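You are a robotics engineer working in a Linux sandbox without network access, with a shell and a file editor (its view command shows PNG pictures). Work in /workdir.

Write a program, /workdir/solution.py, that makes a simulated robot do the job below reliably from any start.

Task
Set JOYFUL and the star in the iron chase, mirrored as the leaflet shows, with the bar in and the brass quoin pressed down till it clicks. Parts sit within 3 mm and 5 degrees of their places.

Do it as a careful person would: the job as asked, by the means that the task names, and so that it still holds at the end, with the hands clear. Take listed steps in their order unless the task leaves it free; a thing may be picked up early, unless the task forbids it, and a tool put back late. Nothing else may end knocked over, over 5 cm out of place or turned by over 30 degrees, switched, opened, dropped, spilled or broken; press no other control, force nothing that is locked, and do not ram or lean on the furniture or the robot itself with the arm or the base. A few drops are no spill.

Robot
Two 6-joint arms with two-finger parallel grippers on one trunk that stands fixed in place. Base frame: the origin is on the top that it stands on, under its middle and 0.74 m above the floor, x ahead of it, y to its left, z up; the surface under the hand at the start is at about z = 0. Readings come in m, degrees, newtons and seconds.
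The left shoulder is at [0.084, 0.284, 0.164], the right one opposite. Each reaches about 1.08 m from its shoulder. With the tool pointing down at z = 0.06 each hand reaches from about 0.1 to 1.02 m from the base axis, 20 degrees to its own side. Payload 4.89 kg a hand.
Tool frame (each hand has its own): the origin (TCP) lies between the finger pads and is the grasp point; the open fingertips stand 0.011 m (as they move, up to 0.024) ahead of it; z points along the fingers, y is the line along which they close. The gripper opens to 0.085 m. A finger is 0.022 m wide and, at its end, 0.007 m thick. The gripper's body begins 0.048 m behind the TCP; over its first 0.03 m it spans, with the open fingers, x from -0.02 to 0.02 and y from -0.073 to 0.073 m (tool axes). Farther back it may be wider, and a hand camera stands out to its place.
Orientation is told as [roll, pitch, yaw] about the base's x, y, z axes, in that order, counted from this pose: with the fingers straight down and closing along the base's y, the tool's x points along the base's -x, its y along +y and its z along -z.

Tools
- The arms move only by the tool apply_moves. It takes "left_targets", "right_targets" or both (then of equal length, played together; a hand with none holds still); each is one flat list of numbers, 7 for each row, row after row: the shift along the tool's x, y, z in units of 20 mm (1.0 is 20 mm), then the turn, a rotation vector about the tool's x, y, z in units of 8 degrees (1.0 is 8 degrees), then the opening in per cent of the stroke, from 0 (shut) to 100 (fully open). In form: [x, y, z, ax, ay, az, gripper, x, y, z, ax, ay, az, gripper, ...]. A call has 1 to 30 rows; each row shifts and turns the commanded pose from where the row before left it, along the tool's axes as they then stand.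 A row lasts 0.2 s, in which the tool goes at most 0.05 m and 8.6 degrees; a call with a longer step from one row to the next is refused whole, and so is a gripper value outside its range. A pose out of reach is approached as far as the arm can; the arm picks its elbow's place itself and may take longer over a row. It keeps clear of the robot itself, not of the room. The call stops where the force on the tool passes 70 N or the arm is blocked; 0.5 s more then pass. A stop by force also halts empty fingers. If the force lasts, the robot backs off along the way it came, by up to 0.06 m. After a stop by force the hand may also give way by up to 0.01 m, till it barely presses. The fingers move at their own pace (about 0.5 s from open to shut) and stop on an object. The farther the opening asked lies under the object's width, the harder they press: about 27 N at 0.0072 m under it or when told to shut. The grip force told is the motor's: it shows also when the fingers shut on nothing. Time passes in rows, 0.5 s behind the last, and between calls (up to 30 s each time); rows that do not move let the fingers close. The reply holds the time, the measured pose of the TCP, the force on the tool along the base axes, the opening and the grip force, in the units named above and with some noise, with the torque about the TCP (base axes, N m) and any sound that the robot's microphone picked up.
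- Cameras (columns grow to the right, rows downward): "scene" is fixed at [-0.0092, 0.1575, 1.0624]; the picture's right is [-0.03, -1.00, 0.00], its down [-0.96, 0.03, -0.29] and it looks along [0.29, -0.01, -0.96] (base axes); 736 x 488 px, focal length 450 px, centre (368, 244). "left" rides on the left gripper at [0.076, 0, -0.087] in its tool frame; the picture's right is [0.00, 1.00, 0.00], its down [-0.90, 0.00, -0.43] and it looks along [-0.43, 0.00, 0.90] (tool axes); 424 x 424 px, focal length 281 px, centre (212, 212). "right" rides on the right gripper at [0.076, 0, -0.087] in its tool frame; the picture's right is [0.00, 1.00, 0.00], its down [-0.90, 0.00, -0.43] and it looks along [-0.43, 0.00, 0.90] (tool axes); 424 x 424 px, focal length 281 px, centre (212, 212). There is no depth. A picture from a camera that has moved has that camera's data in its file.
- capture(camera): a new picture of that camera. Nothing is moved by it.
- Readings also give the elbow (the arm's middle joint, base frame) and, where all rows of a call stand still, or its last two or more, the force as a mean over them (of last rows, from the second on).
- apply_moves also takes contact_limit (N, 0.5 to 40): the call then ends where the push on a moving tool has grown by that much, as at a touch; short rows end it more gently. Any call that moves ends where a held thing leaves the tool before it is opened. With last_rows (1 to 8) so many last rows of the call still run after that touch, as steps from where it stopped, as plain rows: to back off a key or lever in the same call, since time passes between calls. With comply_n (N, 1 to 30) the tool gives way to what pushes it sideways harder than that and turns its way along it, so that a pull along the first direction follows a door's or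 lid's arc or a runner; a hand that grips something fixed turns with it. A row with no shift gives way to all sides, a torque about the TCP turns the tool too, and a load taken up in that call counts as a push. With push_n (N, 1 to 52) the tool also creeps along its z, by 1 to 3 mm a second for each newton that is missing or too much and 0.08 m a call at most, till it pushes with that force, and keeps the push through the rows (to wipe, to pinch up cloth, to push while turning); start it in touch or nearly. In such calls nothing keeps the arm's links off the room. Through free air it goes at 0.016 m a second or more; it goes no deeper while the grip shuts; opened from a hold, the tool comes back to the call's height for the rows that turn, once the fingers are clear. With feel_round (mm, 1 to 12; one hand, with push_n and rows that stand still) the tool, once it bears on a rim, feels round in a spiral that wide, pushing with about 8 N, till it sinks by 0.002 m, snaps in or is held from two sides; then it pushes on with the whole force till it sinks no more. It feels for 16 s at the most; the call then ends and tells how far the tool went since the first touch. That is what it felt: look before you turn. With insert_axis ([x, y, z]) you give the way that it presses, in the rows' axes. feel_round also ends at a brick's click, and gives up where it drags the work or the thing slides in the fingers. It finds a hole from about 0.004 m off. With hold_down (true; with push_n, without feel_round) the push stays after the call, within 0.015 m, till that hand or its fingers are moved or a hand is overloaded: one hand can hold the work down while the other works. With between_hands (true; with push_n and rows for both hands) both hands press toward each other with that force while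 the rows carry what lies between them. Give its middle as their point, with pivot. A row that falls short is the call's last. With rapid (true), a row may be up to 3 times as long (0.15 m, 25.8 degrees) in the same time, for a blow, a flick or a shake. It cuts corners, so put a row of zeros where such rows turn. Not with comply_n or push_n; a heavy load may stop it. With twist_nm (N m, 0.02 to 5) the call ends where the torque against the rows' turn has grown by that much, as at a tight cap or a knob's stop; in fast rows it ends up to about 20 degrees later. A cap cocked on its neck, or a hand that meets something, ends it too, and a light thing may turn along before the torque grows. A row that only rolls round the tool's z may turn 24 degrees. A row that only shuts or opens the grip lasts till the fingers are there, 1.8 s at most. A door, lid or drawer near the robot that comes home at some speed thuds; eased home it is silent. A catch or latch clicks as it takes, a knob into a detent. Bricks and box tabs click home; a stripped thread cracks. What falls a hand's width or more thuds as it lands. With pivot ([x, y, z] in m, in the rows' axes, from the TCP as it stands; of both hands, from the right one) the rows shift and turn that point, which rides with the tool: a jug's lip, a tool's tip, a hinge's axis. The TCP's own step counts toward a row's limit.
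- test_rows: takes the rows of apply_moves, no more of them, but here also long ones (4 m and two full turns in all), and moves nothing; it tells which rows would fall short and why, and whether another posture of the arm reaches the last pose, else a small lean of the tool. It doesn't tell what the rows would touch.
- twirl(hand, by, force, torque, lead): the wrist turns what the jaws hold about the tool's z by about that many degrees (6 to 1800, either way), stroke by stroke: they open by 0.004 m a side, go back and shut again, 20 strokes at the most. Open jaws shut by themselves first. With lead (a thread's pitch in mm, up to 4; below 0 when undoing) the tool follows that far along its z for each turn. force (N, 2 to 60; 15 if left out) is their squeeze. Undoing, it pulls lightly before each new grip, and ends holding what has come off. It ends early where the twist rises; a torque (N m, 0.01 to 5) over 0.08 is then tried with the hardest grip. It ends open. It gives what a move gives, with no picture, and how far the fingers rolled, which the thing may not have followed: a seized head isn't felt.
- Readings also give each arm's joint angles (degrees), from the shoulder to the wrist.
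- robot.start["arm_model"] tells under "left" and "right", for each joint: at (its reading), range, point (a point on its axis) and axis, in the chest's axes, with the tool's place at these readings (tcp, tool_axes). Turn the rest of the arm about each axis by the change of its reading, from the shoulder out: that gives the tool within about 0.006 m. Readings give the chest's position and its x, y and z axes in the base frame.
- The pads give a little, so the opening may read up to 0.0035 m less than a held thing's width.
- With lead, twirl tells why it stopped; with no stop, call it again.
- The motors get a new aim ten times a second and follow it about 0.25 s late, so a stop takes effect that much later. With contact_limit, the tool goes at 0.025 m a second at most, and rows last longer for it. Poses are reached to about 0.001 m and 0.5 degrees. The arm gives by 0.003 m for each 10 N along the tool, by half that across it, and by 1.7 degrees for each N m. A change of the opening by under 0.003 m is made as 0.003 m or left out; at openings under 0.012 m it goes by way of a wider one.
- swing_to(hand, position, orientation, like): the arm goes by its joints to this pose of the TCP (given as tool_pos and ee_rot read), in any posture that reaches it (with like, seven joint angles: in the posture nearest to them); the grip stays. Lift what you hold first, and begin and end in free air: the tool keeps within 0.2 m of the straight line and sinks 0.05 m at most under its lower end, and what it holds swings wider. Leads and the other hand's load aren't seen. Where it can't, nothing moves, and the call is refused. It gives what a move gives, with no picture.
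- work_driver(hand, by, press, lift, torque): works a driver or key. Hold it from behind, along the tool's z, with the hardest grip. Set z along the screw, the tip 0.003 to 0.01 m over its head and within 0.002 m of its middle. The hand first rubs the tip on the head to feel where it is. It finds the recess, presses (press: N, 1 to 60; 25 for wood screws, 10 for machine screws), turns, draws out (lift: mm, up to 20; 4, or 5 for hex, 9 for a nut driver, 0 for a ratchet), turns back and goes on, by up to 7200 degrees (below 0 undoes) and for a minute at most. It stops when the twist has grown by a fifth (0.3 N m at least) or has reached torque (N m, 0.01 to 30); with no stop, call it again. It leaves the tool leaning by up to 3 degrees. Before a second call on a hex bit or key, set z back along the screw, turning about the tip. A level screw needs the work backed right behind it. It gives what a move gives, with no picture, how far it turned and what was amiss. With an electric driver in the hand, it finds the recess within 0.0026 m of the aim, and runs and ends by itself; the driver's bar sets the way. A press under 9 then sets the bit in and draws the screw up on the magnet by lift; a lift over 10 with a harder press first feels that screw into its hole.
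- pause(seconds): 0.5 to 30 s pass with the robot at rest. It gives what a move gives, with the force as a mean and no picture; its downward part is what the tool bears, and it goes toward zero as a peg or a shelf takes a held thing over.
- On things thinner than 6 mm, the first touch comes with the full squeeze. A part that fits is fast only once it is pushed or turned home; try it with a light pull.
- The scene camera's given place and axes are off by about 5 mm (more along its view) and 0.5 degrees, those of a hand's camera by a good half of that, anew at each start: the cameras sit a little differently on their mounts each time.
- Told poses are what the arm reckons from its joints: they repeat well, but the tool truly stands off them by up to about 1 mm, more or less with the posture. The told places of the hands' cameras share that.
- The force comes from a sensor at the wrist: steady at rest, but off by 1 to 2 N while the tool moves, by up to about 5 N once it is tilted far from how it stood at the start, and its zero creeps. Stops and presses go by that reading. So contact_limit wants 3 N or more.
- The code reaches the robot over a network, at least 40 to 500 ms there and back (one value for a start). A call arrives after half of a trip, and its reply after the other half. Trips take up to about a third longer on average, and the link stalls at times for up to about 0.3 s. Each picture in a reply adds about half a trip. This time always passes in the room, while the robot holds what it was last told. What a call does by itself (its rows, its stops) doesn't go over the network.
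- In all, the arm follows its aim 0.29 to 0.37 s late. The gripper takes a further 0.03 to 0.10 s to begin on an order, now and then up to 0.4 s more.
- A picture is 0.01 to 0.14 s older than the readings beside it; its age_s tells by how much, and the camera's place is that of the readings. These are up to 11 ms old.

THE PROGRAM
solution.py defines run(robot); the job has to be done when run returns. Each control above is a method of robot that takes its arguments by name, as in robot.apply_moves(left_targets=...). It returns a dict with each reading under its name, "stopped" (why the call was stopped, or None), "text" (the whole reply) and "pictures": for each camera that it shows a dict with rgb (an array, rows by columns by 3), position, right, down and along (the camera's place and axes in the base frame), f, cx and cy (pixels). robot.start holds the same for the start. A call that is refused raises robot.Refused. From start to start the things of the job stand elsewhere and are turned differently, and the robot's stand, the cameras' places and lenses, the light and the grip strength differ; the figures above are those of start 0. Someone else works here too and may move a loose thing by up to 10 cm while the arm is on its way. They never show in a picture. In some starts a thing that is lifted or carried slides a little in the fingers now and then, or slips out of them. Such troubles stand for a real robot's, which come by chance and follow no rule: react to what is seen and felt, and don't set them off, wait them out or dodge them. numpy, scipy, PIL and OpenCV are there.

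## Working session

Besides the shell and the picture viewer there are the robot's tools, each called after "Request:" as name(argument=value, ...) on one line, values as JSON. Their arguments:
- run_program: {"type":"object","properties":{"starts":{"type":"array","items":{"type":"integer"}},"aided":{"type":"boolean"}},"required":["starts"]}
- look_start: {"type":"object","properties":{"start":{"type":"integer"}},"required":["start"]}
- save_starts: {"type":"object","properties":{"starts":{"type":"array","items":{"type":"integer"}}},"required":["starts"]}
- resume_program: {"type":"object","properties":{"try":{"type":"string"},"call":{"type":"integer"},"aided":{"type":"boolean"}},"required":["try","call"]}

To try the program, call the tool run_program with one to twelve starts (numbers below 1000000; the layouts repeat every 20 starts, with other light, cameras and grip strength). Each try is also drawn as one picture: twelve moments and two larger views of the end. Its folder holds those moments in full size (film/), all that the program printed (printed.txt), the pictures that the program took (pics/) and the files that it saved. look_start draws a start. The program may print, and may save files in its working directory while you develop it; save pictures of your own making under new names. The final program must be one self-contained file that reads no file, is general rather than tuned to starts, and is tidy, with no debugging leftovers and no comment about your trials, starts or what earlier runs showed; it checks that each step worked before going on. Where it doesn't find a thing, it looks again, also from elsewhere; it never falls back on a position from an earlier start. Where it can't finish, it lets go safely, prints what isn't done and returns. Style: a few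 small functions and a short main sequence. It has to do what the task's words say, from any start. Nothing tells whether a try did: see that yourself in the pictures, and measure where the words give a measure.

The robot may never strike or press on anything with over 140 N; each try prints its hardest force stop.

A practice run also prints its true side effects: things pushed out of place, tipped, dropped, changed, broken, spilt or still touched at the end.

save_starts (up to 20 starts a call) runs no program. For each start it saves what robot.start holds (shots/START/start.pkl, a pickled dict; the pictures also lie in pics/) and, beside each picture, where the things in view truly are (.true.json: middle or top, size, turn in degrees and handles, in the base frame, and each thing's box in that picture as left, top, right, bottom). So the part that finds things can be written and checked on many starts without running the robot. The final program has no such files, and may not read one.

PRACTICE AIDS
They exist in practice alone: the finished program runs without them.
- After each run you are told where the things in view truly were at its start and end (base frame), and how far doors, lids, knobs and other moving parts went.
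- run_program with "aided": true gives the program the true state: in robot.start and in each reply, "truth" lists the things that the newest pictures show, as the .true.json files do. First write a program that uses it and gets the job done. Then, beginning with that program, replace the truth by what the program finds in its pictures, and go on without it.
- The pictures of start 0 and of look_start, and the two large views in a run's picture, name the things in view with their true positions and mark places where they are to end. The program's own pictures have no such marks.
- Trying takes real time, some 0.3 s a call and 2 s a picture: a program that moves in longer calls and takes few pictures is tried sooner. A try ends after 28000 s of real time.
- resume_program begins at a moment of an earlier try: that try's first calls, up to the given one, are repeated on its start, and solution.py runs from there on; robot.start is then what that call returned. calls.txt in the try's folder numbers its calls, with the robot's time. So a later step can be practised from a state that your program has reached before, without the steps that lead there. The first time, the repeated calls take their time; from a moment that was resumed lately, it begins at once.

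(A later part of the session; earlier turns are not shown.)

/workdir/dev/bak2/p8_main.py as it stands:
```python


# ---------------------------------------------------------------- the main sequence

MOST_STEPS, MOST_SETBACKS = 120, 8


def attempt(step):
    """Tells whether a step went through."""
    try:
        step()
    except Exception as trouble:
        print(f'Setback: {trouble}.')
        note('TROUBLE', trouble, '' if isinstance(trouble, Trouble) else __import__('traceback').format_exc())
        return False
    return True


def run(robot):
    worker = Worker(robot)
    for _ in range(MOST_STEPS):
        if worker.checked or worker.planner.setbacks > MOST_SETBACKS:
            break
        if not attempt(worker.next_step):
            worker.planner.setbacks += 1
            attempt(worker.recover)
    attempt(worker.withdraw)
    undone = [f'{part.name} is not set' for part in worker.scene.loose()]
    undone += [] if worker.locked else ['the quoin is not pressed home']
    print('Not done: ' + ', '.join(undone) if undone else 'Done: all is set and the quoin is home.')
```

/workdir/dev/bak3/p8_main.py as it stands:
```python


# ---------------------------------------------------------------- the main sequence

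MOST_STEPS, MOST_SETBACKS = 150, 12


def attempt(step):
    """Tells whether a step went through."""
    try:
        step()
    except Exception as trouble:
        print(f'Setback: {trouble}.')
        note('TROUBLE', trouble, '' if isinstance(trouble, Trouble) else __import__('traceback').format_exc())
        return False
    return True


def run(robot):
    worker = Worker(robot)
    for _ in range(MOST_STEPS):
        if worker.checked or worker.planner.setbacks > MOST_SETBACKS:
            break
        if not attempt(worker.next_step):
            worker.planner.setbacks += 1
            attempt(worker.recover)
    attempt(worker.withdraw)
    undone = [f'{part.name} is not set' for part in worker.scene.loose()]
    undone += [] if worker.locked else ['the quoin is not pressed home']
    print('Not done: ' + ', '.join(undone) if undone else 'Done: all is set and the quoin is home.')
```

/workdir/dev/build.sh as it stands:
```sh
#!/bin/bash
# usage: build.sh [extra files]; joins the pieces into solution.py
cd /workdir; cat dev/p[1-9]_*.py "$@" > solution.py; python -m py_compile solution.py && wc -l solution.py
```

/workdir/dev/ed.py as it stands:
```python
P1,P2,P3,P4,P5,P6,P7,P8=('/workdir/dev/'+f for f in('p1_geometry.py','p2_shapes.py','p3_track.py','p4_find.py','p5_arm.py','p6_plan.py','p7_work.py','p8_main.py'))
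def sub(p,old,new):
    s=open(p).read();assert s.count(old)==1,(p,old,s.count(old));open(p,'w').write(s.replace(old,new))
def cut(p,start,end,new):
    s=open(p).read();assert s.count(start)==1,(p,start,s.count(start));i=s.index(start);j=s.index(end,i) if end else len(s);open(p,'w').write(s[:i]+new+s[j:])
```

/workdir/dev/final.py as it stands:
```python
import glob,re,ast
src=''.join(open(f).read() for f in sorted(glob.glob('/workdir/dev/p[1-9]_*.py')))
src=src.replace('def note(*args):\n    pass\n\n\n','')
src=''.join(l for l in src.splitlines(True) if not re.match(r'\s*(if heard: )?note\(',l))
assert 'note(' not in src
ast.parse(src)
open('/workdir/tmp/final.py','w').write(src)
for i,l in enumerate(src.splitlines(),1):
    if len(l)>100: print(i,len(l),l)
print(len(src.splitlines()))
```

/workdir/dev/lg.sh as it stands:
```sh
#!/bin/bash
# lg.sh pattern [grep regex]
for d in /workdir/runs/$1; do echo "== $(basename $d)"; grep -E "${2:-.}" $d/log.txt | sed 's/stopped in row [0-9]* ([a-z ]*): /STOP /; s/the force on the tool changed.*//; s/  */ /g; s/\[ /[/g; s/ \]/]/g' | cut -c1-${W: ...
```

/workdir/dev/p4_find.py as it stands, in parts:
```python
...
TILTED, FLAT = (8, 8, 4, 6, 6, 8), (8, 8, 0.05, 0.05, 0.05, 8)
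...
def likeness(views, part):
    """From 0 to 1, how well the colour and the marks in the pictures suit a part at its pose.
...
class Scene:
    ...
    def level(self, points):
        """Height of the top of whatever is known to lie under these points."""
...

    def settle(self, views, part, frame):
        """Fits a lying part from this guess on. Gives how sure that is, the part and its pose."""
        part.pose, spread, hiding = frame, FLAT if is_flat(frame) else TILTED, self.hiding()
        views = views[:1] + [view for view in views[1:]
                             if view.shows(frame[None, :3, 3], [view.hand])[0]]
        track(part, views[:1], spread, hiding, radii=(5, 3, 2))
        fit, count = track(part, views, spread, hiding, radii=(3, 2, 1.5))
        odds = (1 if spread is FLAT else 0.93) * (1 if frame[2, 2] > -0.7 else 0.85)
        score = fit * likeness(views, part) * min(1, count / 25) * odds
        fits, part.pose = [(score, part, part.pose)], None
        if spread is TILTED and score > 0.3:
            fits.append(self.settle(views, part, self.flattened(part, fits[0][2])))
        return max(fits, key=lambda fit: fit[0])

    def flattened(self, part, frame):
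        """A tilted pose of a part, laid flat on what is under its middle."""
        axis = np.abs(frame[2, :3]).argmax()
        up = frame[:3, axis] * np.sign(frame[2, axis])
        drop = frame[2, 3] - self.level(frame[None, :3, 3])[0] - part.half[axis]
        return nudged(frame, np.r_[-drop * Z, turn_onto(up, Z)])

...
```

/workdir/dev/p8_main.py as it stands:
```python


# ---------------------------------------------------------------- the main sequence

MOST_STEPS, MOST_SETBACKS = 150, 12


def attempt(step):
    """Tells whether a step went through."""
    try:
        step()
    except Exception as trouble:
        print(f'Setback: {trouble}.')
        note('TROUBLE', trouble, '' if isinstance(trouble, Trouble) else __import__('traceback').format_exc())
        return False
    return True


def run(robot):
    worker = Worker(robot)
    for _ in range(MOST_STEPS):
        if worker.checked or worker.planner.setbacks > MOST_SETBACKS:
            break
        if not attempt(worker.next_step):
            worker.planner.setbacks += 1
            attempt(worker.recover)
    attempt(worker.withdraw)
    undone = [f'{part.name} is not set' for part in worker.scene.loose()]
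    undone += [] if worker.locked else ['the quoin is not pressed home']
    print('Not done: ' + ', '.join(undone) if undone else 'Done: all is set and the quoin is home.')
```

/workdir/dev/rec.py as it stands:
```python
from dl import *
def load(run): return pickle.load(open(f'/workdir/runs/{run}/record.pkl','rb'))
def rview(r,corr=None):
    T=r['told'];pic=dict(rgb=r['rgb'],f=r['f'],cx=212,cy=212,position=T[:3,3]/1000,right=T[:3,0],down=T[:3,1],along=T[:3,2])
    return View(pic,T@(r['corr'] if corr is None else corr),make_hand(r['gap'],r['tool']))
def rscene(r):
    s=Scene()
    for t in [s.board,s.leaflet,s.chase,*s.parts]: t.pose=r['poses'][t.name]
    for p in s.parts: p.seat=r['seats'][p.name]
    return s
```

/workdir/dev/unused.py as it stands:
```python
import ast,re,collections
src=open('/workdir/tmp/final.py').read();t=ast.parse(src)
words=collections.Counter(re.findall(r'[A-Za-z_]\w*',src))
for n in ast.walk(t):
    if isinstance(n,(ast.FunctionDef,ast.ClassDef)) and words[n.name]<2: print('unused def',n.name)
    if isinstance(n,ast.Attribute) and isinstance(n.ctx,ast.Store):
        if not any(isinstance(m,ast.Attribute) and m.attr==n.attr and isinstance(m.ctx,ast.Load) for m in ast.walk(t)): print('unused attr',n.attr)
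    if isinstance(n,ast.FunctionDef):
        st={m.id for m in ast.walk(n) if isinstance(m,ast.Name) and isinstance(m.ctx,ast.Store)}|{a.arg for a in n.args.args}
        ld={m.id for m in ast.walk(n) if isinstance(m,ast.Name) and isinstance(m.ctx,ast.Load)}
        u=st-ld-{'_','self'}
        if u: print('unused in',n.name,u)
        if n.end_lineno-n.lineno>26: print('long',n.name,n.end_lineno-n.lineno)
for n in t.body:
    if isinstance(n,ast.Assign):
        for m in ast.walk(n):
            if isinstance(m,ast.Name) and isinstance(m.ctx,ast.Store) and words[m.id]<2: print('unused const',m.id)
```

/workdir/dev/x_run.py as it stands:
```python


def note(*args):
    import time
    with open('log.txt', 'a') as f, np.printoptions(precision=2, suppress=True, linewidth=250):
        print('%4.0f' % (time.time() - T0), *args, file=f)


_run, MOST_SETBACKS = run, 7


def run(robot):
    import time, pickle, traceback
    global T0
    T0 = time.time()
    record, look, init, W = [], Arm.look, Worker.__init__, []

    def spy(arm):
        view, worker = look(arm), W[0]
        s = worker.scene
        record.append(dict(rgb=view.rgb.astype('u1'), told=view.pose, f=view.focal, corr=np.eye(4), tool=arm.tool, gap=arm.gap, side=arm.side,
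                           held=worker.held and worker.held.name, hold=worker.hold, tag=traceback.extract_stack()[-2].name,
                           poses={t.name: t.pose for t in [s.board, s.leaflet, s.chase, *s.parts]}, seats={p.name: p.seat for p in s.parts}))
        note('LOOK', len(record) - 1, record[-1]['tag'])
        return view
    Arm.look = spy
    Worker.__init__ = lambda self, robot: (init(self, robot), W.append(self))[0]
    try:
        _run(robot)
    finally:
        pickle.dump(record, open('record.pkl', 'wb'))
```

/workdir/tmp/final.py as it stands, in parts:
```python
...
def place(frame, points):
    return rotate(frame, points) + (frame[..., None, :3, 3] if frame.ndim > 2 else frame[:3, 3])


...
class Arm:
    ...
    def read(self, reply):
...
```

Request:
run_program(starts=[110,111,112,113,114,115,116,117,118,123,130,131])

```text
start 110: the program ran to its end; ended at 730 s after 508 calls; force stops 0; side effects: none; picture: runs/030_start110/film.png
truly, at the start (base frame, m): letter j block middle [0.463, -0.021, 0.009], turned -90.0 degrees; letter o block middle [0.223, -0.423, 0.02], turned 6.0 degrees; letter y block middle [0.207, 0.002, 0.02], turned -67.0 degrees; letter f block middle [0.325, -0.325, 0.02], turned -170.0 degrees; letter u block middle [0.337, 0.076, 0.02], turned -178.0 degrees; letter l block middle [0.419, -0.379, 0.02], turned -120.0 degrees; star block middle [0.302, 0.015, 0.02], turned -136.0 degrees; spacing bar middle [0.403, -0.175, 0.017], turned -90.0 degrees; brass quoin middle [0.349, -0.093, 0.019], turned 88.0 degrees; greeting in type leaflet middle [0.589, -0.164, 0.133], turned -84.0 degrees; envelope pack middle [0.62, 0.315, 0.01], turned -83.0 degrees; jute twine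 middle [0.63, -0.605, 0.037], turned 90.0 degrees; letterpress board middle [0.315, -0.175, 0.004], turned -90.0 degrees
truly, at the end (base frame, m): letter j block middle [0.283, -0.257, 0.025], turned -90.0 degrees; letter o block middle [0.283, -0.232, 0.025], turned 90.0 degrees; letter y block middle [0.283, -0.204, 0.025], turned -90.0 degrees; letter f block middle [0.283, -0.18, 0.025], turned -90.0 degrees; letter u block middle [0.283, -0.155, 0.025], turned -90.0 degrees; letter l block middle [0.283, -0.13, 0.025], turned -90.0 degrees; star block middle [0.283, -0.103, 0.025], turned -90.0 degrees; spacing bar middle [0.258, -0.176, 0.022], turned -90.0 degrees; brass quoin middle [0.24, -0.175, 0.024], turned 90.0 degrees; greeting in type leaflet middle [0.589, -0.164, 0.133], turned -84.0 degrees; envelope pack middle [0.62, 0.315, 0.01], turned -83.0 degrees
Setback: the right arm was stopped: stopped in row 19 (right hand): the held thing left the tool; the commanded pose is now the measured one.
Setback: the right arm was stopped: stopped in row 19 (right hand): the held thing left the tool; the commanded pose is now the measured one.
Setback: L did not come up.
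Done: all is set and the quoin is home.

start 111: the program ran to its end; ended at 614 s after 401 calls; force stops 0; side effects: none; picture: runs/030_start111/film.png
truly, at the start (base frame, m): letter j block middle [0.296, 0.127, 0.02], turned -16.0 degrees; letter o block middle [0.383, -0.307, 0.02], turned -164.0 degrees; letter y block middle [0.245, 0.07, 0.02], turned 80.0 degrees; letter f block middle [0.457, -0.28, 0.012], turned -142.0 degrees; letter u block middle [0.237, 0.155, 0.02], turned -21.0 degrees; letter l block middle [0.326, -0.244, 0.02], turned 177.0 degrees; star block middle [0.359, 0.052, 0.02], turned -65.0 degrees; spacing bar middle [0.447, 0.016, 0.009], turned -92.0 degrees; brass quoin middle [0.351, -0.075, 0.019], turned -90.0 degrees; greeting in type leaflet middle [0.586, -0.107, 0.133], turned -95.0 degrees; envelope pack middle [0.62, 0.415, 0.01], turned -83.0 degrees; letterpress board middle [0.315, -0.075, 0.004], turned -90.0 degrees; iron chase middle [0.265, -0.075, 0.017], turned -90.0 degrees
truly, at the end (base frame, m): letter j block middle [0.284, -0.157, 0.025], turned -90.0 degrees; letter o block middle [0.284, -0.132, 0.025], turned -90.0 degrees; letter y block middle [0.284, -0.104, 0.025], turned -90.0 degrees; letter f block middle [0.284, -0.08, 0.025], turned -90.0 degrees; letter u block middle [0.284, -0.055, 0.025], turned -90.0 degrees; letter l block middle [0.284, -0.03, 0.025], turned -90.0 degrees; star block middle [0.284, -0.003, 0.025], turned -90.0 degrees; spacing bar middle [0.259, -0.075, 0.022], turned -90.0 degrees; brass quoin middle [0.24, -0.075, 0.024], turned -90.0 degrees; greeting in type leaflet middle [0.586, -0.107, 0.133], turned -95.0 degrees
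Done: all is set and the quoin is home.

start 112: the program ran to its end; ended at 507 s after 342 calls; force stops 0; side effects: none; picture: runs/030_start112/film.png
truly, at the start (base frame, m): letter j block middle [0.404, 0.082, 0.02], turned -78.0 degrees; letter o block middle [0.21, -0.359, 0.02], turned -125.0 degrees; letter y block middle [0.209, 0.058, 0.02], turned 80.0 degrees; letter f block middle [0.434, -0.315, 0.02], turned -14.0 degrees; letter u block middle [0.208, 0.115, 0.02], turned -69.0 degrees; letter l block middle [0.351, -0.269, 0.02], turned 164.0 degrees; star block middle [0.352, -0.066, 0.02], turned 168.0 degrees; spacing bar middle [0.418, -0.168, 0.017], turned -74.0 degrees; brass quoin middle [0.409, 0.016, 0.019], turned 172.0 degrees; greeting in type leaflet middle [0.603, -0.053, 0.133], turned -93.0 degrees; envelope pack middle [0.62, 0.365, 0.01], turned -83.0 degrees; letterpress board middle [0.315, -0.125, 0.004], turned -90.0 degrees; iron chase middle [0.265, -0.125, 0.017], turned -90.0 degrees
truly, at the end (base frame, m): letter j block middle [0.284, -0.207, 0.025], turned -90.0 degrees; letter o block middle [0.284, -0.183, 0.025], turned -90.0 degrees; letter y block middle [0.284, -0.155, 0.025], turned -90.0 degrees; letter f block middle [0.284, -0.13, 0.025], turned -90.0 degrees; letter u block middle [0.284, -0.105, 0.025], turned -90.0 degrees; letter l block middle [0.284, -0.08, 0.025], turned -90.0 degrees; star block middle [0.284, -0.053, 0.025], turned -90.0 degrees; spacing bar middle [0.259, -0.126, 0.022], turned -90.0 degrees; brass quoin middle [0.24, -0.125, 0.024], turned 90.0 degrees; greeting in type leaflet middle [0.603, -0.053, 0.133], turned -93.0 degrees; envelope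 pack middle [0.62, 0.365, 0.01], turned -83.0 degrees
Done: all is set and the quoin is home.

start 113: the program ran to its end; ended at 707 s after 509 calls; force stops 0; side effects: none; picture: runs/030_start113/film.png
truly, at the start (base frame, m): letter j block middle [0.314, 0.154, 0.02], turned 125.0 degrees; letter o block middle [0.44, -0.266, 0.019], turned -151.0 degrees; letter y block middle [0.231, 0.128, 0.02], turned -143.0 degrees; letter f block middle [0.362, -0.113, 0.02], turned 25.0 degrees; letter u block middle [0.223, 0.181, 0.02], turned -84.0 degrees; letter l block middle [0.418, -0.171, 0.02], turned 149.0 degrees; star block middle [0.409, 0.112, 0.02], turned 132.0 degrees; spacing bar middle [0.403, -0.025, 0.017], turned -90.0 degrees; brass quoin middle [0.341, 0.013, 0.019], turned -85.0 degrees; greeting in type leaflet middle [0.587, -0.001, 0.133], turned -97.0 degrees; envelope pack middle [0.62, 0.465, 0.01], turned -83.0 degrees; letterpress board middle [0.315, -0.025, 0.004], turned -90.0 degrees; iron chase middle [0.265, -0.025, 0.017], turned -90.0 degrees
truly, at the end (base frame, m): letter j block middle [0.284, -0.106, 0.025], turned -91.0 degrees; letter o block middle [0.284, -0.082, 0.025], turned -91.0 degrees; letter y block middle [0.285, -0.054, 0.025], turned -91.0 degrees; letter f block middle [0.285, -0.03, 0.025], turned -91.0 degrees; letter u block middle [0.285, -0.004, 0.025], turned -91.0 degrees; letter l block middle [0.286, 0.02, 0.025], turned -91.0 degrees; star block middle [0.286, 0.048, 0.025], turned -91.0 degrees; spacing bar middle [0.26, -0.024, 0.022], turned -91.0 degrees; brass quoin middle [0.242, -0.024, 0.024], turned -91.0 degrees
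Setback: the right arm was stopped: stopped in row 6 (right hand): the held thing left the tool; the commanded pose is now the measured one.
Setback: O did not come up.
Setback: the right arm was stopped: stopped in row 6 (right hand): the held thing left the tool; the commanded pose is now the measured one.
Setback: the right arm was stopped: stopped in row 16 (right hand): the held thing left the tool; the commanded pose is now the measured one.
Setback: star has slipped out of the fingers.
Done: all is set and the quoin is home.

start 114: the program ran to its end; ended at 495 s after 343 calls; force stops 0; side effects: none; picture: runs/030_start114/film.png
truly, at the start (base frame, m): letter j block middle [0.414, -0.162, 0.02], turned -11.0 degrees; letter o block middle [0.222, -0.285, 0.02], turned -32.0 degrees; letter y block middle [0.185, 0.062, 0.017], turned 46.0 degrees; letter f block middle [0.362, -0.283, 0.02], turned 45.0 degrees; letter u block middle [0.294, 0.17, 0.02], turned 93.0 degrees; letter l block middle [0.364, -0.228, 0.02], turned 72.0 degrees; star block middle [0.392, 0.061, 0.02], turned 176.0 degrees; spacing bar middle [0.454, -0.267, 0.009], turned 93.0 degrees; brass quoin middle [0.315, 0.07, 0.019], turned -16.0 degrees; greeting in type leaflet middle [0.601, -0.076, 0.133], turned -90.0 degrees; letterpress board middle [0.315, -0.075, 0.004], turned -90.0 degrees; envelope pack middle [0.62, 0.415, 0.01], turned -83.0 degrees; iron chase middle [0.265, -0.075, 0.017], turned -90.0 degrees
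truly, at the end (base frame, m): letter j block middle [0.284, -0.157, 0.025], turned -90.0 degrees; letter o block middle [0.284, -0.132, 0.025], turned -90.0 degrees; letter y block middle [0.284, -0.104, 0.025], turned -90.0 degrees; letter f block middle [0.284, -0.08, 0.025], turned -90.0 degrees; letter u block middle [0.284, -0.055, 0.025], turned -90.0 degrees; letter l block middle [0.284, -0.03, 0.025], turned -90.0 degrees; star block middle [0.284, -0.003, 0.025], turned -90.0 degrees; spacing bar middle [0.259, -0.075, 0.022], turned 90.0 degrees; brass quoin middle [0.24, -0.075, 0.024], turned -90.0 degrees; greeting in type leaflet middle [0.601, -0.076, 0.133], turned -90.0 degrees
Done: all is set and the quoin is home.

start 115: the program ran to its end; ended at 510 s after 359 calls; force stops 0; side effects: none; picture: runs/030_start115/film.png
truly, at the start (base frame, m): letter j block middle [0.353, 0.079, 0.02], turned 7.0 degrees; letter o block middle [0.255, -0.356, 0.02], turned -22.0 degrees; letter y block middle [0.21, 0.123, 0.02], turned 25.0 degrees; letter f block middle [0.325, -0.34, 0.02], turned -10.0 degrees; letter u block middle [0.42, 0.15, 0.016], turned -77.0 degrees; letter l block middle [0.388, -0.313, 0.02], turned 29.0 degrees; star block middle [0.364, 0.027, 0.02], turned -175.0 degrees; spacing bar middle [0.403, -0.125, 0.017], turned -90.0 degrees; brass quoin middle [0.34, -0.22, 0.019], turned 92.0 degrees; greeting in type leaflet middle [0.576, -0.07, 0.133], turned -93.0 degrees; envelope pack middle [0.62, 0.365, 0.01], turned -83.0 degrees; jute twine middle [0.63, -0.555, 0.037], turned 90.0 degrees; letterpress board middle [0.315, -0.125, 0.004], turned -90.0 degrees; iron chase middle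 [0.265, -0.125, 0.017], turned -90.0 degrees
truly, at the end (base frame, m): letter j block middle [0.283, -0.207, 0.025], turned -90.0 degrees; letter o block middle [0.283, -0.182, 0.025], turned 90.0 degrees; letter y block middle [0.283, -0.154, 0.025], turned -90.0 degrees; letter f block middle [0.283, -0.13, 0.025], turned -90.0 degrees; letter u block middle [0.283, -0.105, 0.025], turned -90.0 degrees; letter l block middle [0.283, -0.08, 0.025], turned -90.0 degrees; star block middle [0.283, -0.053, 0.025], turned -90.0 degrees; spacing bar middle [0.258, -0.125, 0.022], turned -90.0 degrees; brass quoin middle [0.24, -0.125, 0.024], turned 90.0 degrees; greeting in type leaflet middle [0.576, -0.07, 0.133], turned -93.0 degrees
Done: all is set and the quoin is home.

start 116: the program ran to its end; ended at 485 s after 342 calls; force stops 0; side effects: none; picture: runs/030_start116/film.png
truly, at the start (base frame, m): letter j block middle [0.342, 0.174, 0.02], turned 179.0 degrees; letter o block middle [0.25, -0.267, 0.02], turned -85.0 degrees; letter y block middle [0.205, 0.125, 0.02], turned 168.0 degrees; letter f block middle [0.432, -0.204, 0.02], turned -28.0 degrees; letter u block middle [0.221, 0.203, 0.02], turned -41.0 degrees; letter l block middle [0.303, -0.164, 0.02], turned -94.0 degrees; star block middle [0.355, 0.096, 0.02], turned 46.0 degrees; spacing bar middle [0.403, -0.025, 0.017], turned -90.0 degrees; brass quoin middle [0.351, -0.025, 0.019], turned -90.0 degrees; greeting in type leaflet middle [0.576, 0.048, 0.133], turned -93.0 degrees; envelope pack middle [0.62, 0.465, 0.01], turned -83.0 degrees; letterpress board middle [0.315, -0.025, 0.004], turned -90.0 degrees; iron chase middle [0.265,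 -0.025, 0.017], turned -90.0 degrees
truly, at the end (base frame, m): letter j block middle [0.284, -0.107, 0.025], turned -90.0 degrees; letter o block middle [0.284, -0.082, 0.025], turned -90.0 degrees; letter y block middle [0.284, -0.054, 0.025], turned -90.0 degrees; letter f block middle [0.284, -0.03, 0.025], turned -90.0 degrees; letter u block middle [0.284, -0.005, 0.025], turned -90.0 degrees; letter l block middle [0.284, 0.02, 0.025], turned -90.0 degrees; star block middle [0.284, 0.047, 0.025], turned -90.0 degrees; spacing bar middle [0.259, -0.025, 0.022], turned -90.0 degrees; brass quoin middle [0.24, -0.025, 0.024], turned -90.0 degrees; greeting in type leaflet middle [0.576, 0.048, 0.133], turned -93.0 degrees
Done: all is set and the quoin is home.

start 117: the program ran to its end; ended at 676 s after 383 calls; force stops 0; side effects: none; picture: runs/030_start117/film.png
truly, at the start (base frame, m): letter j block middle [0.365, -0.027, 0.02], turned 168.0 degrees; letter o block middle [0.408, -0.334, 0.02], turned -163.0 degrees; letter y block middle [0.245, 0.07, 0.02], turned 80.0 degrees; letter f block middle [0.362, -0.097, 0.02], turned -91.0 degrees; letter u block middle [0.315, 0.175, 0.02], turned -44.0 degrees; letter l block middle [0.422, -0.27, 0.02], turned -34.0 degrees; star block middle [0.359, 0.037, 0.02], turned 94.0 degrees; spacing bar middle [0.403, -0.075, 0.017], turned -90.0 degrees; brass quoin middle [0.312, 0.1, 0.019], turned 90.0 degrees; greeting in type leaflet middle [0.569, 0.032, 0.133], turned -91.0 degrees; envelope pack middle [0.62, 0.415, 0.01], turned -83.0 degrees; letterpress board middle [0.315, -0.075, 0.004], turned -90.0 degrees; iron chase middle [0.265, -0.075, 0.017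], turned -90.0 degrees; jute twine middle [0.63, -0.505, 0.037], turned 90.0 degrees
truly, at the end (base frame, m): letter j block middle [0.284, -0.157, 0.025], turned -90.0 degrees; letter o block middle [0.284, -0.132, 0.025], turned -90.0 degrees; letter y block middle [0.284, -0.104, 0.025], turned -90.0 degrees; letter f block middle [0.284, -0.08, 0.025], turned -90.0 degrees; letter u block middle [0.284, -0.055, 0.025], turned -90.0 degrees; letter l block middle [0.284, -0.03, 0.025], turned -90.0 degrees; star block middle [0.284, -0.002, 0.025], turned -90.0 degrees; spacing bar middle [0.259, -0.075, 0.022], turned -90.0 degrees; brass quoin middle [0.24, -0.075, 0.024], turned 90.0 degrees; greeting in type leaflet middle [0.569, 0.032, 0.133], turned -91.0 degrees
Setback: the right arm was stopped: stopped in row 5 (right hand): the held thing left the tool; the commanded pose is now the measured one.
Done: all is set and the quoin is home.

start 118: the program ran to its end; ended at 567 s after 344 calls; force stops 0; side effects: none; picture: runs/030_start118/film.png
truly, at the start (base frame, m): letter j block middle [0.298, 0.187, 0.02], turned -43.0 degrees; letter o block middle [0.133, -0.185, 0.017], turned -102.0 degrees; letter y block middle [0.158, 0.13, 0.02], turned -157.0 degrees; letter f block middle [0.274, -0.189, 0.02], turned 29.0 degrees; letter u block middle [0.327, 0.247, 0.017], turned 171.0 degrees; letter l block middle [0.297, -0.072, 0.02], turned 86.0 degrees; star block middle [0.326, 0.095, 0.02], turned 88.0 degrees; spacing bar middle [0.353, -0.025, 0.017], turned -90.0 degrees; brass quoin middle [0.383, 0.107, 0.019], turned -143.0 degrees; greeting in type leaflet middle [0.533, -0.061, 0.133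], turned -90.0 degrees; envelope pack middle [0.57, 0.465, 0.01], turned -83.0 degrees; letterpress board middle [0.265, -0.025, 0.004], turned -90.0 degrees
truly, at the end (base frame, m): letter j block middle [0.234, -0.107, 0.025], turned -90.0 degrees; letter o block middle [0.234, -0.083, 0.025], turned -90.0 degrees; letter y block middle [0.234, -0.055, 0.025], turned -90.0 degrees; letter f block middle [0.234, -0.03, 0.025], turned -90.0 degrees; letter u block middle [0.234, -0.005, 0.025], turned -90.0 degrees; letter l block middle [0.234, 0.019, 0.025], turned -90.0 degrees; star block middle [0.234, 0.047, 0.025], turned -90.0 degrees; spacing bar middle [0.209, -0.026, 0.022], turned -90.0 degrees; brass quoin middle [0.19, -0.025, 0.024], turned -90.0 degrees; greeting in type leaflet middle [0.533, -0.061, 0.133], turned -90.0 degrees; jute twine middle [0.58, -0.455, 0.037], turned 90.0 degrees
Done: all is set and the quoin is home.

start 123: the program ran to its end; ended at 553 s after 360 calls; force stops 0; side effects: none; picture: runs/030_start123/film.png
truly, at the start (base frame, m): letter j block middle [0.274, 0.106, 0.02], turned 106.0 degrees; letter o block middle [0.201, 0.064, 0.02], turned -163.0 degrees; letter y block middle [0.352, 0.183, 0.02], turned 30.0 degrees; letter f block middle [0.266, -0.243, 0.02], turned -121.0 degrees; letter u block middle [0.295, 0.182, 0.02], turned 47.0 degrees; letter l block middle [0.362, -0.2, 0.02], turned -128.0 degrees; star block middle [0.371, 0.078, 0.02], turned -180.0 degrees; spacing bar middle [0.394, -0.059, 0.014], turned 97.0 degrees; brass quoin middle [0.301, -0.075, 0.019], turned -90.0 degrees; greeting in type leaflet middle [0.548, -0.01, 0.133], turned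 -90.0 degrees; envelope pack middle [0.57, 0.415, 0.01], turned -83.0 degrees
truly, at the end (base frame, m): letter j block middle [0.233, -0.157, 0.025], turned -90.0 degrees; letter o block middle [0.233, -0.132, 0.025], turned 90.0 degrees; letter y block middle [0.233, -0.104, 0.025], turned -90.0 degrees; letter f block middle [0.234, -0.08, 0.025], turned -90.0 degrees; letter u block middle [0.234, -0.055, 0.025], turned -90.0 degrees; letter l block middle [0.234, -0.03, 0.025], turned -90.0 degrees; star block middle [0.234, -0.003, 0.025], turned -90.0 degrees; spacing bar middle [0.208, -0.075, 0.022], turned 90.0 degrees; brass quoin middle [0.19, -0.075, 0.024], turned -90.0 degrees
Done: all is set and the quoin is home.

start 130: the program ran to its end; ended at 577 s after 414 calls; force stops 0; side effects: none; picture: runs/030_start130/film.png
truly, at the start (base frame, m): letter j block middle [0.463, -0.021, 0.009], turned -90.0 degrees; letter o block middle [0.223, -0.423, 0.02], turned 6.0 degrees; letter y block middle [0.207, 0.002, 0.02], turned -67.0 degrees; letter f block middle [0.325, -0.325, 0.02], turned -170.0 degrees; letter u block middle [0.337, 0.076, 0.02], turned -178.0 degrees; letter l block middle [0.419, -0.379, 0.02], turned -120.0 degrees; star block middle [0.302, 0.015, 0.02], turned -136.0 degrees; spacing bar middle [0.403, -0.175, 0.017], turned -90.0 degrees; brass quoin middle [0.349, -0.093, 0.019], turned 88.0 degrees; greeting in type leaflet middle [0.589, -0.164, 0.133], turned -84.0 degrees; envelope pack middle [0.62, 0.315, 0.01], turned -83.0 degrees; letterpress board middle [0.315, -0.175, 0.004], turned -90.0 degrees; jute twine middle [0.63, -0.605, 0.037], turned 90.0 degrees; iron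 chase middle [0.265, -0.175, 0.017], turned -90.0 degrees
truly, at the end (base frame, m): letter j block middle [0.283, -0.257, 0.025], turned -90.0 degrees; letter o block middle [0.283, -0.232, 0.025], turned 90.0 degrees; letter y block middle [0.283, -0.204, 0.025], turned -90.0 degrees; letter f block middle [0.283, -0.18, 0.025], turned -90.0 degrees; letter u block middle [0.283, -0.155, 0.025], turned -90.0 degrees; letter l block middle [0.283, -0.13, 0.025], turned -90.0 degrees; star block middle [0.283, -0.102, 0.025], turned -90.0 degrees; spacing bar middle [0.258, -0.175, 0.022], turned -90.0 degrees; brass quoin middle [0.24, -0.175, 0.024], turned 90.0 degrees; greeting in type leaflet middle [0.589, -0.164, 0.133], turned -84.0 degrees; envelope pack middle [0.62, 0.315, 0.01], turned -83.0 degrees
Setback: the right arm was stopped: stopped in row 5 (right hand): the held thing left the tool; the commanded pose is now the measured one.
Done: all is set and the quoin is home.

start 131: the program ran to its end; ended at 712 s after 470 calls; force stops 0; side effects: none; picture: runs/030_start131/film.png
truly, at the start (base frame, m): letter j block middle [0.296, 0.127, 0.02], turned -16.0 degrees; letter o block middle [0.383, -0.307, 0.02], turned -164.0 degrees; letter y block middle [0.245, 0.07, 0.02], turned 80.0 degrees; letter f block middle [0.457, -0.28, 0.012], turned -142.0 degrees; letter u block middle [0.237, 0.155, 0.02], turned -21.0 degrees; letter l block middle [0.326, -0.244, 0.02], turned 177.0 degrees; star block middle [0.359, 0.052, 0.02], turned -65.0 degrees; spacing bar middle [0.447, 0.016, 0.009], turned -92.0 degrees; brass quoin middle [0.351, -0.075, 0.019], turned -90.0 degrees; greeting in type leaflet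 middle [0.586, -0.107, 0.133], turned -95.0 degrees; envelope pack middle [0.62, 0.415, 0.01], turned -83.0 degrees; letterpress board middle [0.315, -0.075, 0.004], turned -90.0 degrees; iron chase middle [0.265, -0.075, 0.017], turned -90.0 degrees
truly, at the end (base frame, m): letter j block middle [0.283, -0.156, 0.025], turned -90.0 degrees; letter o block middle [0.283, -0.132, 0.025], turned -90.0 degrees; letter y block middle [0.283, -0.104, 0.025], turned -90.0 degrees; letter f block middle [0.283, -0.08, 0.025], turned -90.0 degrees; letter u block middle [0.283, -0.054, 0.025], turned -90.0 degrees; letter l block middle [0.283, -0.03, 0.025], turned -90.0 degrees; star block middle [0.283, -0.002, 0.025], turned -90.0 degrees; spacing bar middle [0.258, -0.075, 0.022], turned -90.0 degrees; brass quoin middle [0.24, -0.075, 0.024], turned -90.0 degrees; greeting in type leaflet middle [0.586, -0.107, 0.133], turned -95.0 degrees
Setback: the fingers did not close on bar.
Setback: the fingers did not close on bar.
Done: all is set and the quoin is home.
```

```bash
cd /workdir; W=170 bash dev/lg.sh '030_start113' 'pick |TROUBLE|drag|gap|squeeze' | head -50;  W=170 bash dev/lg.sh '030_start113' 'chase fit' | awk '{printf "%s %s %s %s | ", $1,$6,$7,$9}'; echo; W=170 bash dev/lg.sh '030_start131' 'bar|TROUBLE|drag' -A1; W=170 bash dev/lg.sh '030_start131' 'gap|LOOK' | tail -24 | tr '\n' ';'
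```

```text
== 030_start113
 61 pick J rolls 0 right hold [-0. 0. 26.65] lean 0 open 50 moved [-0.49 0.89 -0.] [0.01 0. 0.04]
 64 gap 35.9 36.0
 86 pick O rolls 0 right hold [-0. 0. 26.65] lean 22 open 50 moved [-0.51 -0.01 0.07] [0.75 -0.82 0.38]
 88 gap 35.9 36.0
 91 TROUBLE the right arm was stopped: STOP the held thing left the tool; the commanded pose is now the measured one 
 107 pick O rolls 0 right hold [-0. 0. 26.65] lean 0 open 50 moved [-0.78 0.14 0.01] [-0.01 0. 0.53]
 110 gap 35.9 36.0
 111 TROUBLE O did not come up 
 128 pick O rolls 0 right hold [-0. 0. 26.65] lean 0 open 50 moved [-0.4 0.82 0.02] [0. -0. -0.32]
 132 gap 35.9 36.0
 160 pick Y rolls 0 right hold [2.5 0. 26.65] lean 0 open 43 moved [-0.88 0.63 0.01] [0. 0. 0.22]
 163 gap 35.9 36.0
 186 pick F rolls 0 right hold [-2.5 0. 26.65] lean 0 open 50 moved [-0.53 0.71 0.] [-0.01 -0. 0.49]
 189 gap 35.9 36.0
 192 TROUBLE the right arm was stopped: STOP the held thing left the tool; the commanded pose is now the measured one 
 210 pick F rolls 0 right hold [-2.5 0. 26.65] lean 0 open 50 moved [-0.64 0.53 0.01] [-0.01 -0. 0.26]
 214 gap 35.9 36.0
 239 pick U rolls 0 right hold [-0. 0. 26.65] lean 0 open 50 moved [-0.97 1.25 0.] [0. 0. -0.4]
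 242 gap 35.9 36.0
 264 pick L rolls 0 right hold [2.5 0. 26.65] lean 0 open 50 moved [-0.96 0.72 0.] [0. -0. -0.32]
 266 gap 35.9 36.0
 291 pick star rolls 0 right hold [-0. 0. 26.65] lean 0 open 50 moved [-0.47 0.55 0.02] [0.01 0. 0.13]
 295 gap 35.9 36.0
 299 TROUBLE the right arm was stopped: STOP the held thing left the tool; the commanded pose is now the measured one 
 325 pick star rolls 0 right hold [0. 0. 23.04] lean 40 open 48 moved [-0.05 0.53 0.91] [-0.67 -0.3 -0.06]
 328 gap 34.0 34.0
 341 pick star rolls 0 right hold [2.5 0. 26.65] lean 0 open 50 moved [0.38 -0.48 0.01] [0. 0. -0.56]
 344 gap 35.9 36.0
 359 TROUBLE star has slipped out of the fingers 
 379 pick quoin rolls 0 right hold [0. 0. 21.] lean 0 open 64 moved [-0.24 0.35 0.01] [0. 0. 0.04]
 383 gap 50.0 50.0
 400 squeeze star 45.6 [0.5 -0.8 1.6] 11.8
 407 pick bar rolls 0 right hold [-0. 0. 26.4] lean 0 open 28 moved [-0.46 0.19 0.01] [0. 0. -0.09]
 410 gap 14.1 14.0
 435 squeeze bar 59.7 [-0.1 -0.9 0.9] 12.3
 443 pick quoin rolls 0 right hold [2.5 0. 24.5] lean 0 open 64 moved [0.06 -0.08 0.01] [-0. 0. 0.34]
 447 gap 50.0 50.0
==    | 47 [264.91 -25.74 0.14 | 70 [264.45 -24.78 0.10 | 73 [264.26 -25.15 0.18 | 81 [264.45 -24.68 0.10 | 98 [264.76 -25.09 0.09 | 119 [264.98 -25.75 0.11 | 137 [264.49 -24.86 0.12 | 143 [264.43 -24.96 0.11 | 154 [264.62 -24.83 0.10 | 169 [264.4 -24.96 0.11 | 173 [264.75 -24.95 0.05 | 183 [264.5 -25.07 0.10 | 200 [265.39 -25.58 0.06 | 220 [264.69 -25.01 0.08 | 224 [264.34 -25.1 0.09 | 235 [264.5 -25.12 0.08 | 247 [264.64 -25.23 0.13 | 251 [264.55 -25.26 0.08 | 259 [264.48 -25.34 0.11 | 272 [264.52 -25.54 0.00 | 275 [264.46 -25.42 -0.00 | 286 [264.65 -25.5 0.03 | 309 [265.2 -25.95 0.07 | 348 [264.62 -25.25 0.13 | 352 [264.76 -25.36 0.11 | 357 [264.51 -25.12 0.01 | 369 [266.54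 -24.85 -0.91 | 396 [266.26 -24.46 -0.92 | 404 [266.47 -24.76 -0.77 | 415 [266.48 -24.45 -0.93 | 419 [266.01 -24.24 -0.93 | 429 [266.44 -24.47 -0.83 | 438 [266.06 -24.25 -0.83 | 452 [266.54 -24.38 -0.77 | 458 [266.24 -24.33 -0.76 | 471 [266.5 -24.39 -0.76 | 493 [266.55 -24.66 -0.83 | 
== 030_start131
 51 found bar 0.78 [448. 16. 9.] 178/0 False
 150 found bar 0.82 [446. 16. 18.] 178/0 False
 358 found bar 0.61 [447. 15. 17.] 178/0 False
 358 pick bar rolls 0 right hold [-0. 0. 28.4] lean 0 open 28 moved [0.98 -0.6 -0.] [0. -0. 0.33]
 362 TROUBLE the fingers did not close on bar 
 375 found bar 0.91 [445. 16. 17.] -2/0 False
 383 found bar 0.59 [447. 15. 17.] -2/0 False
 383 pick bar rolls 0 right hold [-0. 0. 26.4] lean 0 open 28 moved [1.98 -1. -0.] [-0. 0. 0.36]
 387 TROUBLE the fingers did not close on bar 
 406 found bar 0.68 [448. 16. 9.] 178/0 False
 416 found bar 0.72 [447. 15. 9.] 178/0 False
 416 pick bar rolls 0 right hold [-2.5 0. 28.4] lean 0 open 28 moved [-0.99 -0.73 0.01] [-0. 0. 0.2]
 426 in hand bar fit 0.95 moved [0.09 -0. -0.01] [-0. 0.01 -0.]
 431 in hand bar fit 0.96 moved [-0.09 -0.02 -0.4] [-0. 0.97 -0.02]
 436 in hand bar fit 1.03 moved [-0.1 0.01 -0.] [0. -0. 0.02]
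 456 squeeze bar 59.7 [0.2 -0.2 0.7] 15.3
 459 SEAT bar fit 0.87 score 0.87 41 [-0.3 -0.17 0.] free 0.93 [-0.3 -0.18 0.08] 0.5
 519 SEAT bar fit 0.90 score 0.90 100 [-0.16 0.09 0.] free 0.90 [0.01 0.07 0.28] 0.6
 361 gap 0.0 14.0; 367 LOOK 51 look_down; 369 LOOK 52 look_down; 372 LOOK 53 look_down; 382 LOOK 54 pick; 385 gap 0.0 14.0; 392 LOOK 55 look_down; 394 LOOK 56 look_down; 396 LOOK 57 look_down; 416 LOOK 58 pick; 419 gap 14.0 14.0; 426 LOOK 59 measure; 431 LOOK 60 measure; 436 LOOK 61 measure; 450 LOOK 62 close_up; 459 LOOK 63 inspect; 464 LOOK 64 pick; 468 gap 50.0 50.0; 474 LOOK 65 measure; 479 LOOK 66 measure; 496 LOOK 67 inspect; 513 LOOK 68 look_down; 515 LOOK 69 look_down; 518 LOOK 70 look_down;
```

```bash
cd /workdir; cat dev/t10.py; W=170 bash dev/lg.sh '030_start113' | awk '$1>=344 && $1<=400' | grep -v "SEAT\|fits"
```

```text
from rec import *
# re-runs the finder on the survey views of recorded runs: t10.py run[:firstlook] ...
SC={}
L.note=lambda *a:SC.__setitem__(a[1],float(a[2])) if a[0]=='found' else None
for arg in sys.argv[1:]:
    run,_,only=arg.partition(':')
    R=load(run);i=1
    while i<len(R):
        if R[i]['tag']!='look_down' or R[i]['poses']['chase'] is None:i+=1;continue
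        j=i
        while j<len(R) and R[j]['tag']=='look_down' and R[j]['side']==R[i]['side'] and j<i+3:j+=1
        s=rscene(R[j-1]);s.forget_loose();V=[rview(r) for r in R[i:j]];V.sort(key=lambda v:abs(v.eye[1]-s.board.pose[1,3]))
        if s.loose() and (not only or str(i) in only.split(',')):
            t0=time.time();lost=s.loose();s.review(V,[])
            lost+=[p for p in s.loose() if p not in lost]
            print(run,i,*['%s:%s'%(p.name,'LOST' if p.pose is None else '%.2f/%.0f/%.0f/z%.0f'%(SC[p.name],heading(p.pose),angle(p.pose[:3,2],Z),p.pose[2,3])) for p in lost],'covered',[p.name for p in s.doubtful],'t %.0f'%(time.time()-t0))
            if only: sheet([draw(v,[p for p in s.parts if p.pose is not None],sc=3)[300:1000,200:1100] for v in V[:2]],2,f'/workdir/tmp/s_{run}_{i}.png')
        i=j
 344 gap 35.9 36.0
 348 LOOK 55 measure
 348 chase fit 0.80 285 [264.62 -25.25 13.49] 0.13
 348 in hand star fit 0.93 moved [0.28 -0.01 0.01] [-0. -0. -0.]
 349 steer [16.35 75.2 37.75] err [-0.13 -0.31 0.33] [0.02 -0.09 -0.03] F [0.8 -0.5 0.1]
 350 sink 26.8 [16.62 74.79 26.68] F [0.4 0.5 0.2]
 352 LOOK 56 measure
 352 chase fit 0.83 267 [264.76 -25.36 13.49] 0.11
 352 in hand star fit 1.00 moved [0.09 -0.01 -0.01] [0. -0. -0.]
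 353 steer [16.7 72.7 24.75] err [-0.14 0.02 -0.37] [0.03 -0.09 -0.01] F [0.2 -0.4 0.7]
 354 sink 16.8 [16.66 72.92 16.28] F [0.6 -0.5 0.9]
 356 sink 13.8 [16.8 72.97 16.09] F [-0.1 -0.7 5.4]
 357 LOOK 57 measure
 357 chase fit 0.81 256 [264.51 -25.12 13.49] 0.01
 357 in hand star fit 0.80 moved [2.33 -0.02 1.51] [-0. -0.14 0.01]
 359 SHORT [0.73 0.45 1.26] [-0.8 0.2 0.6] STOP the held thing left the tool; the commanded pose is now the measured one
 359 TROUBLE star has slipped out of the fingers 
 364 LOOK 58 look_down
 366 LOOK 59 look_down
 369 LOOK 60 look_down
 369 chase fit 0.84 1469 [266.54 -24.85 13.5] -0.91
 370 found star 0.94 [284. 48. 24.] -0/0 True
 372 found bar 0.83 [403. -25. 18.] 0/0 False
 373 found quoin 0.93 [341. 13. 19.] 5/0 False
 379 LOOK 61 pick
 379 found quoin 0.88 [341. 13. 19.] 5/0 False
 379 pick quoin rolls 0 right hold [0. 0. 21.] lean 0 open 64 moved [-0.24 0.35 0.01] [0. 0. 0.04]
 383 gap 50.0 50.0
 388 LOOK 62 measure
 388 in hand quoin fit 0.95 moved [0.04 -0. -0.02] [0. -0.02 -0.01]
 391 SHORT [0.22 -0.16 -1.11] [0.1 -0.1 0.9] STOP 
 396 LOOK 63 close_up
 396 chase fit 0.83 356 [266.26 -24.46 13.5] -0.92
 400 squeeze star 45.6 [0.5 -0.8 1.6] 11.8
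```

```bash
cd /workdir/dev; export OMP_NUM_THREADS=1; RUNS="030_start131 030_start111 030_start114 029_start103 030_start110 030_start113 029_start107 028_start25 028_start46 028_start50 028_start51 028_start52 028_start53 028_start54"; python t10.py $RUNS > ../tmp/t10_old.txt 2>&1 & sleep 8; python - <<'E'
from ed import *
sub(P4,'''    def settle(self, views, part, frame):''','''    def borne(self, part, frame):
        """Whether a part at a level pose has something under it on all sides of its middle."""
        points = place(frame, part.skin)
        on_foot = points[:, 2] < points[:, 2].min() + 2
        borne = part.skin[on_foot & (self.level(points) > points[:, 2] - 3)]
        return len(borne) > 0 and ((borne.min(0) < 4) & (borne.max(0) > -4)).sum() > 1

    def settle(self, views, part, frame):''')
sub(P4,"""        odds = (1 if spread is FLAT else 0.93) * (1 if frame[2, 2] > -0.7 else 0.85)
        score = fit * likeness(views, part) * min(1, count / 25) * odds
        fits, part.pose = [(score, part, part.pose)], None
        if spread is TILTED and score > 0.3:
            fits.append(self.settle(views, part, self.flattened(part, fits[0][2])))
""","""        score = fit * likeness(views, part) * min(1, count / 25)
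        frame, part.pose = part.pose, None
        odds = 0.93 if spread is TILTED else 1 if self.borne(part, frame) else 0.65
        fits = [(score * odds * (1 if frame[2, 2] > -0.7 else 0.85), part, frame)]
        if spread is TILTED and fits[0][0] > 0.3:
            fits.append(self.settle(views, part, self.flattened(part, frame)))
""")
E
python t10.py $RUNS > ../tmp/t10_new.txt 2>&1; wait; wc -l ../tmp/t10_old.txt ../tmp/t10_new.txt; diff <(sed 's/ t [0-9]*$//' ../tmp/t10_old.txt) <(sed 's/ t [0-9]*$//' ../tmp/t10_new.txt) | cut -c1-260
```

```text
Still running in the background as job /tmp/bash_jobs.1000/06c8e943bcde (pid 8983).
```

```bash
cat /tmp/bash_jobs.1000/06c8e943bcde/stdout | python3 -c "
import sys
L=sys.stdin.read().splitlines()
old={tuple(l.split()[1:3]):l.split()[3:] for l in L if l.startswith('<')}
new={tuple(l.split()[1:3]):l.split()[3:] for l in L if l.startswith('>')}
print(L[:3])
for k in old:
    print(k,[(a,b) for a,b in zip(old[k],new.get(k,[])) if a!=b])
"
```

```text
['   79 ../tmp/t10_old.txt', '   79 ../tmp/t10_new.txt', '  158 total']
('030_start131', '24') [('bar:0.82/178/0/z18', 'bar:0.82/178/0/z9')]
('030_start131', '51') [('bar:0.91/-2/0/z17', 'bar:0.90/-2/0/z9')]
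('028_start51', '28') [('bar:0.95/-2/0/z17', 'bar:0.94/-2/0/z9')]
```

```bash
cd /workdir/dev; python final.py; python unused.py; cd ..; bash dev/build.sh dev/x_run.py
```

```text
1718
long match_edges 29
long rectangles 31
unused def run
long transfers 27
long close_up 29
1773 solution.py
```

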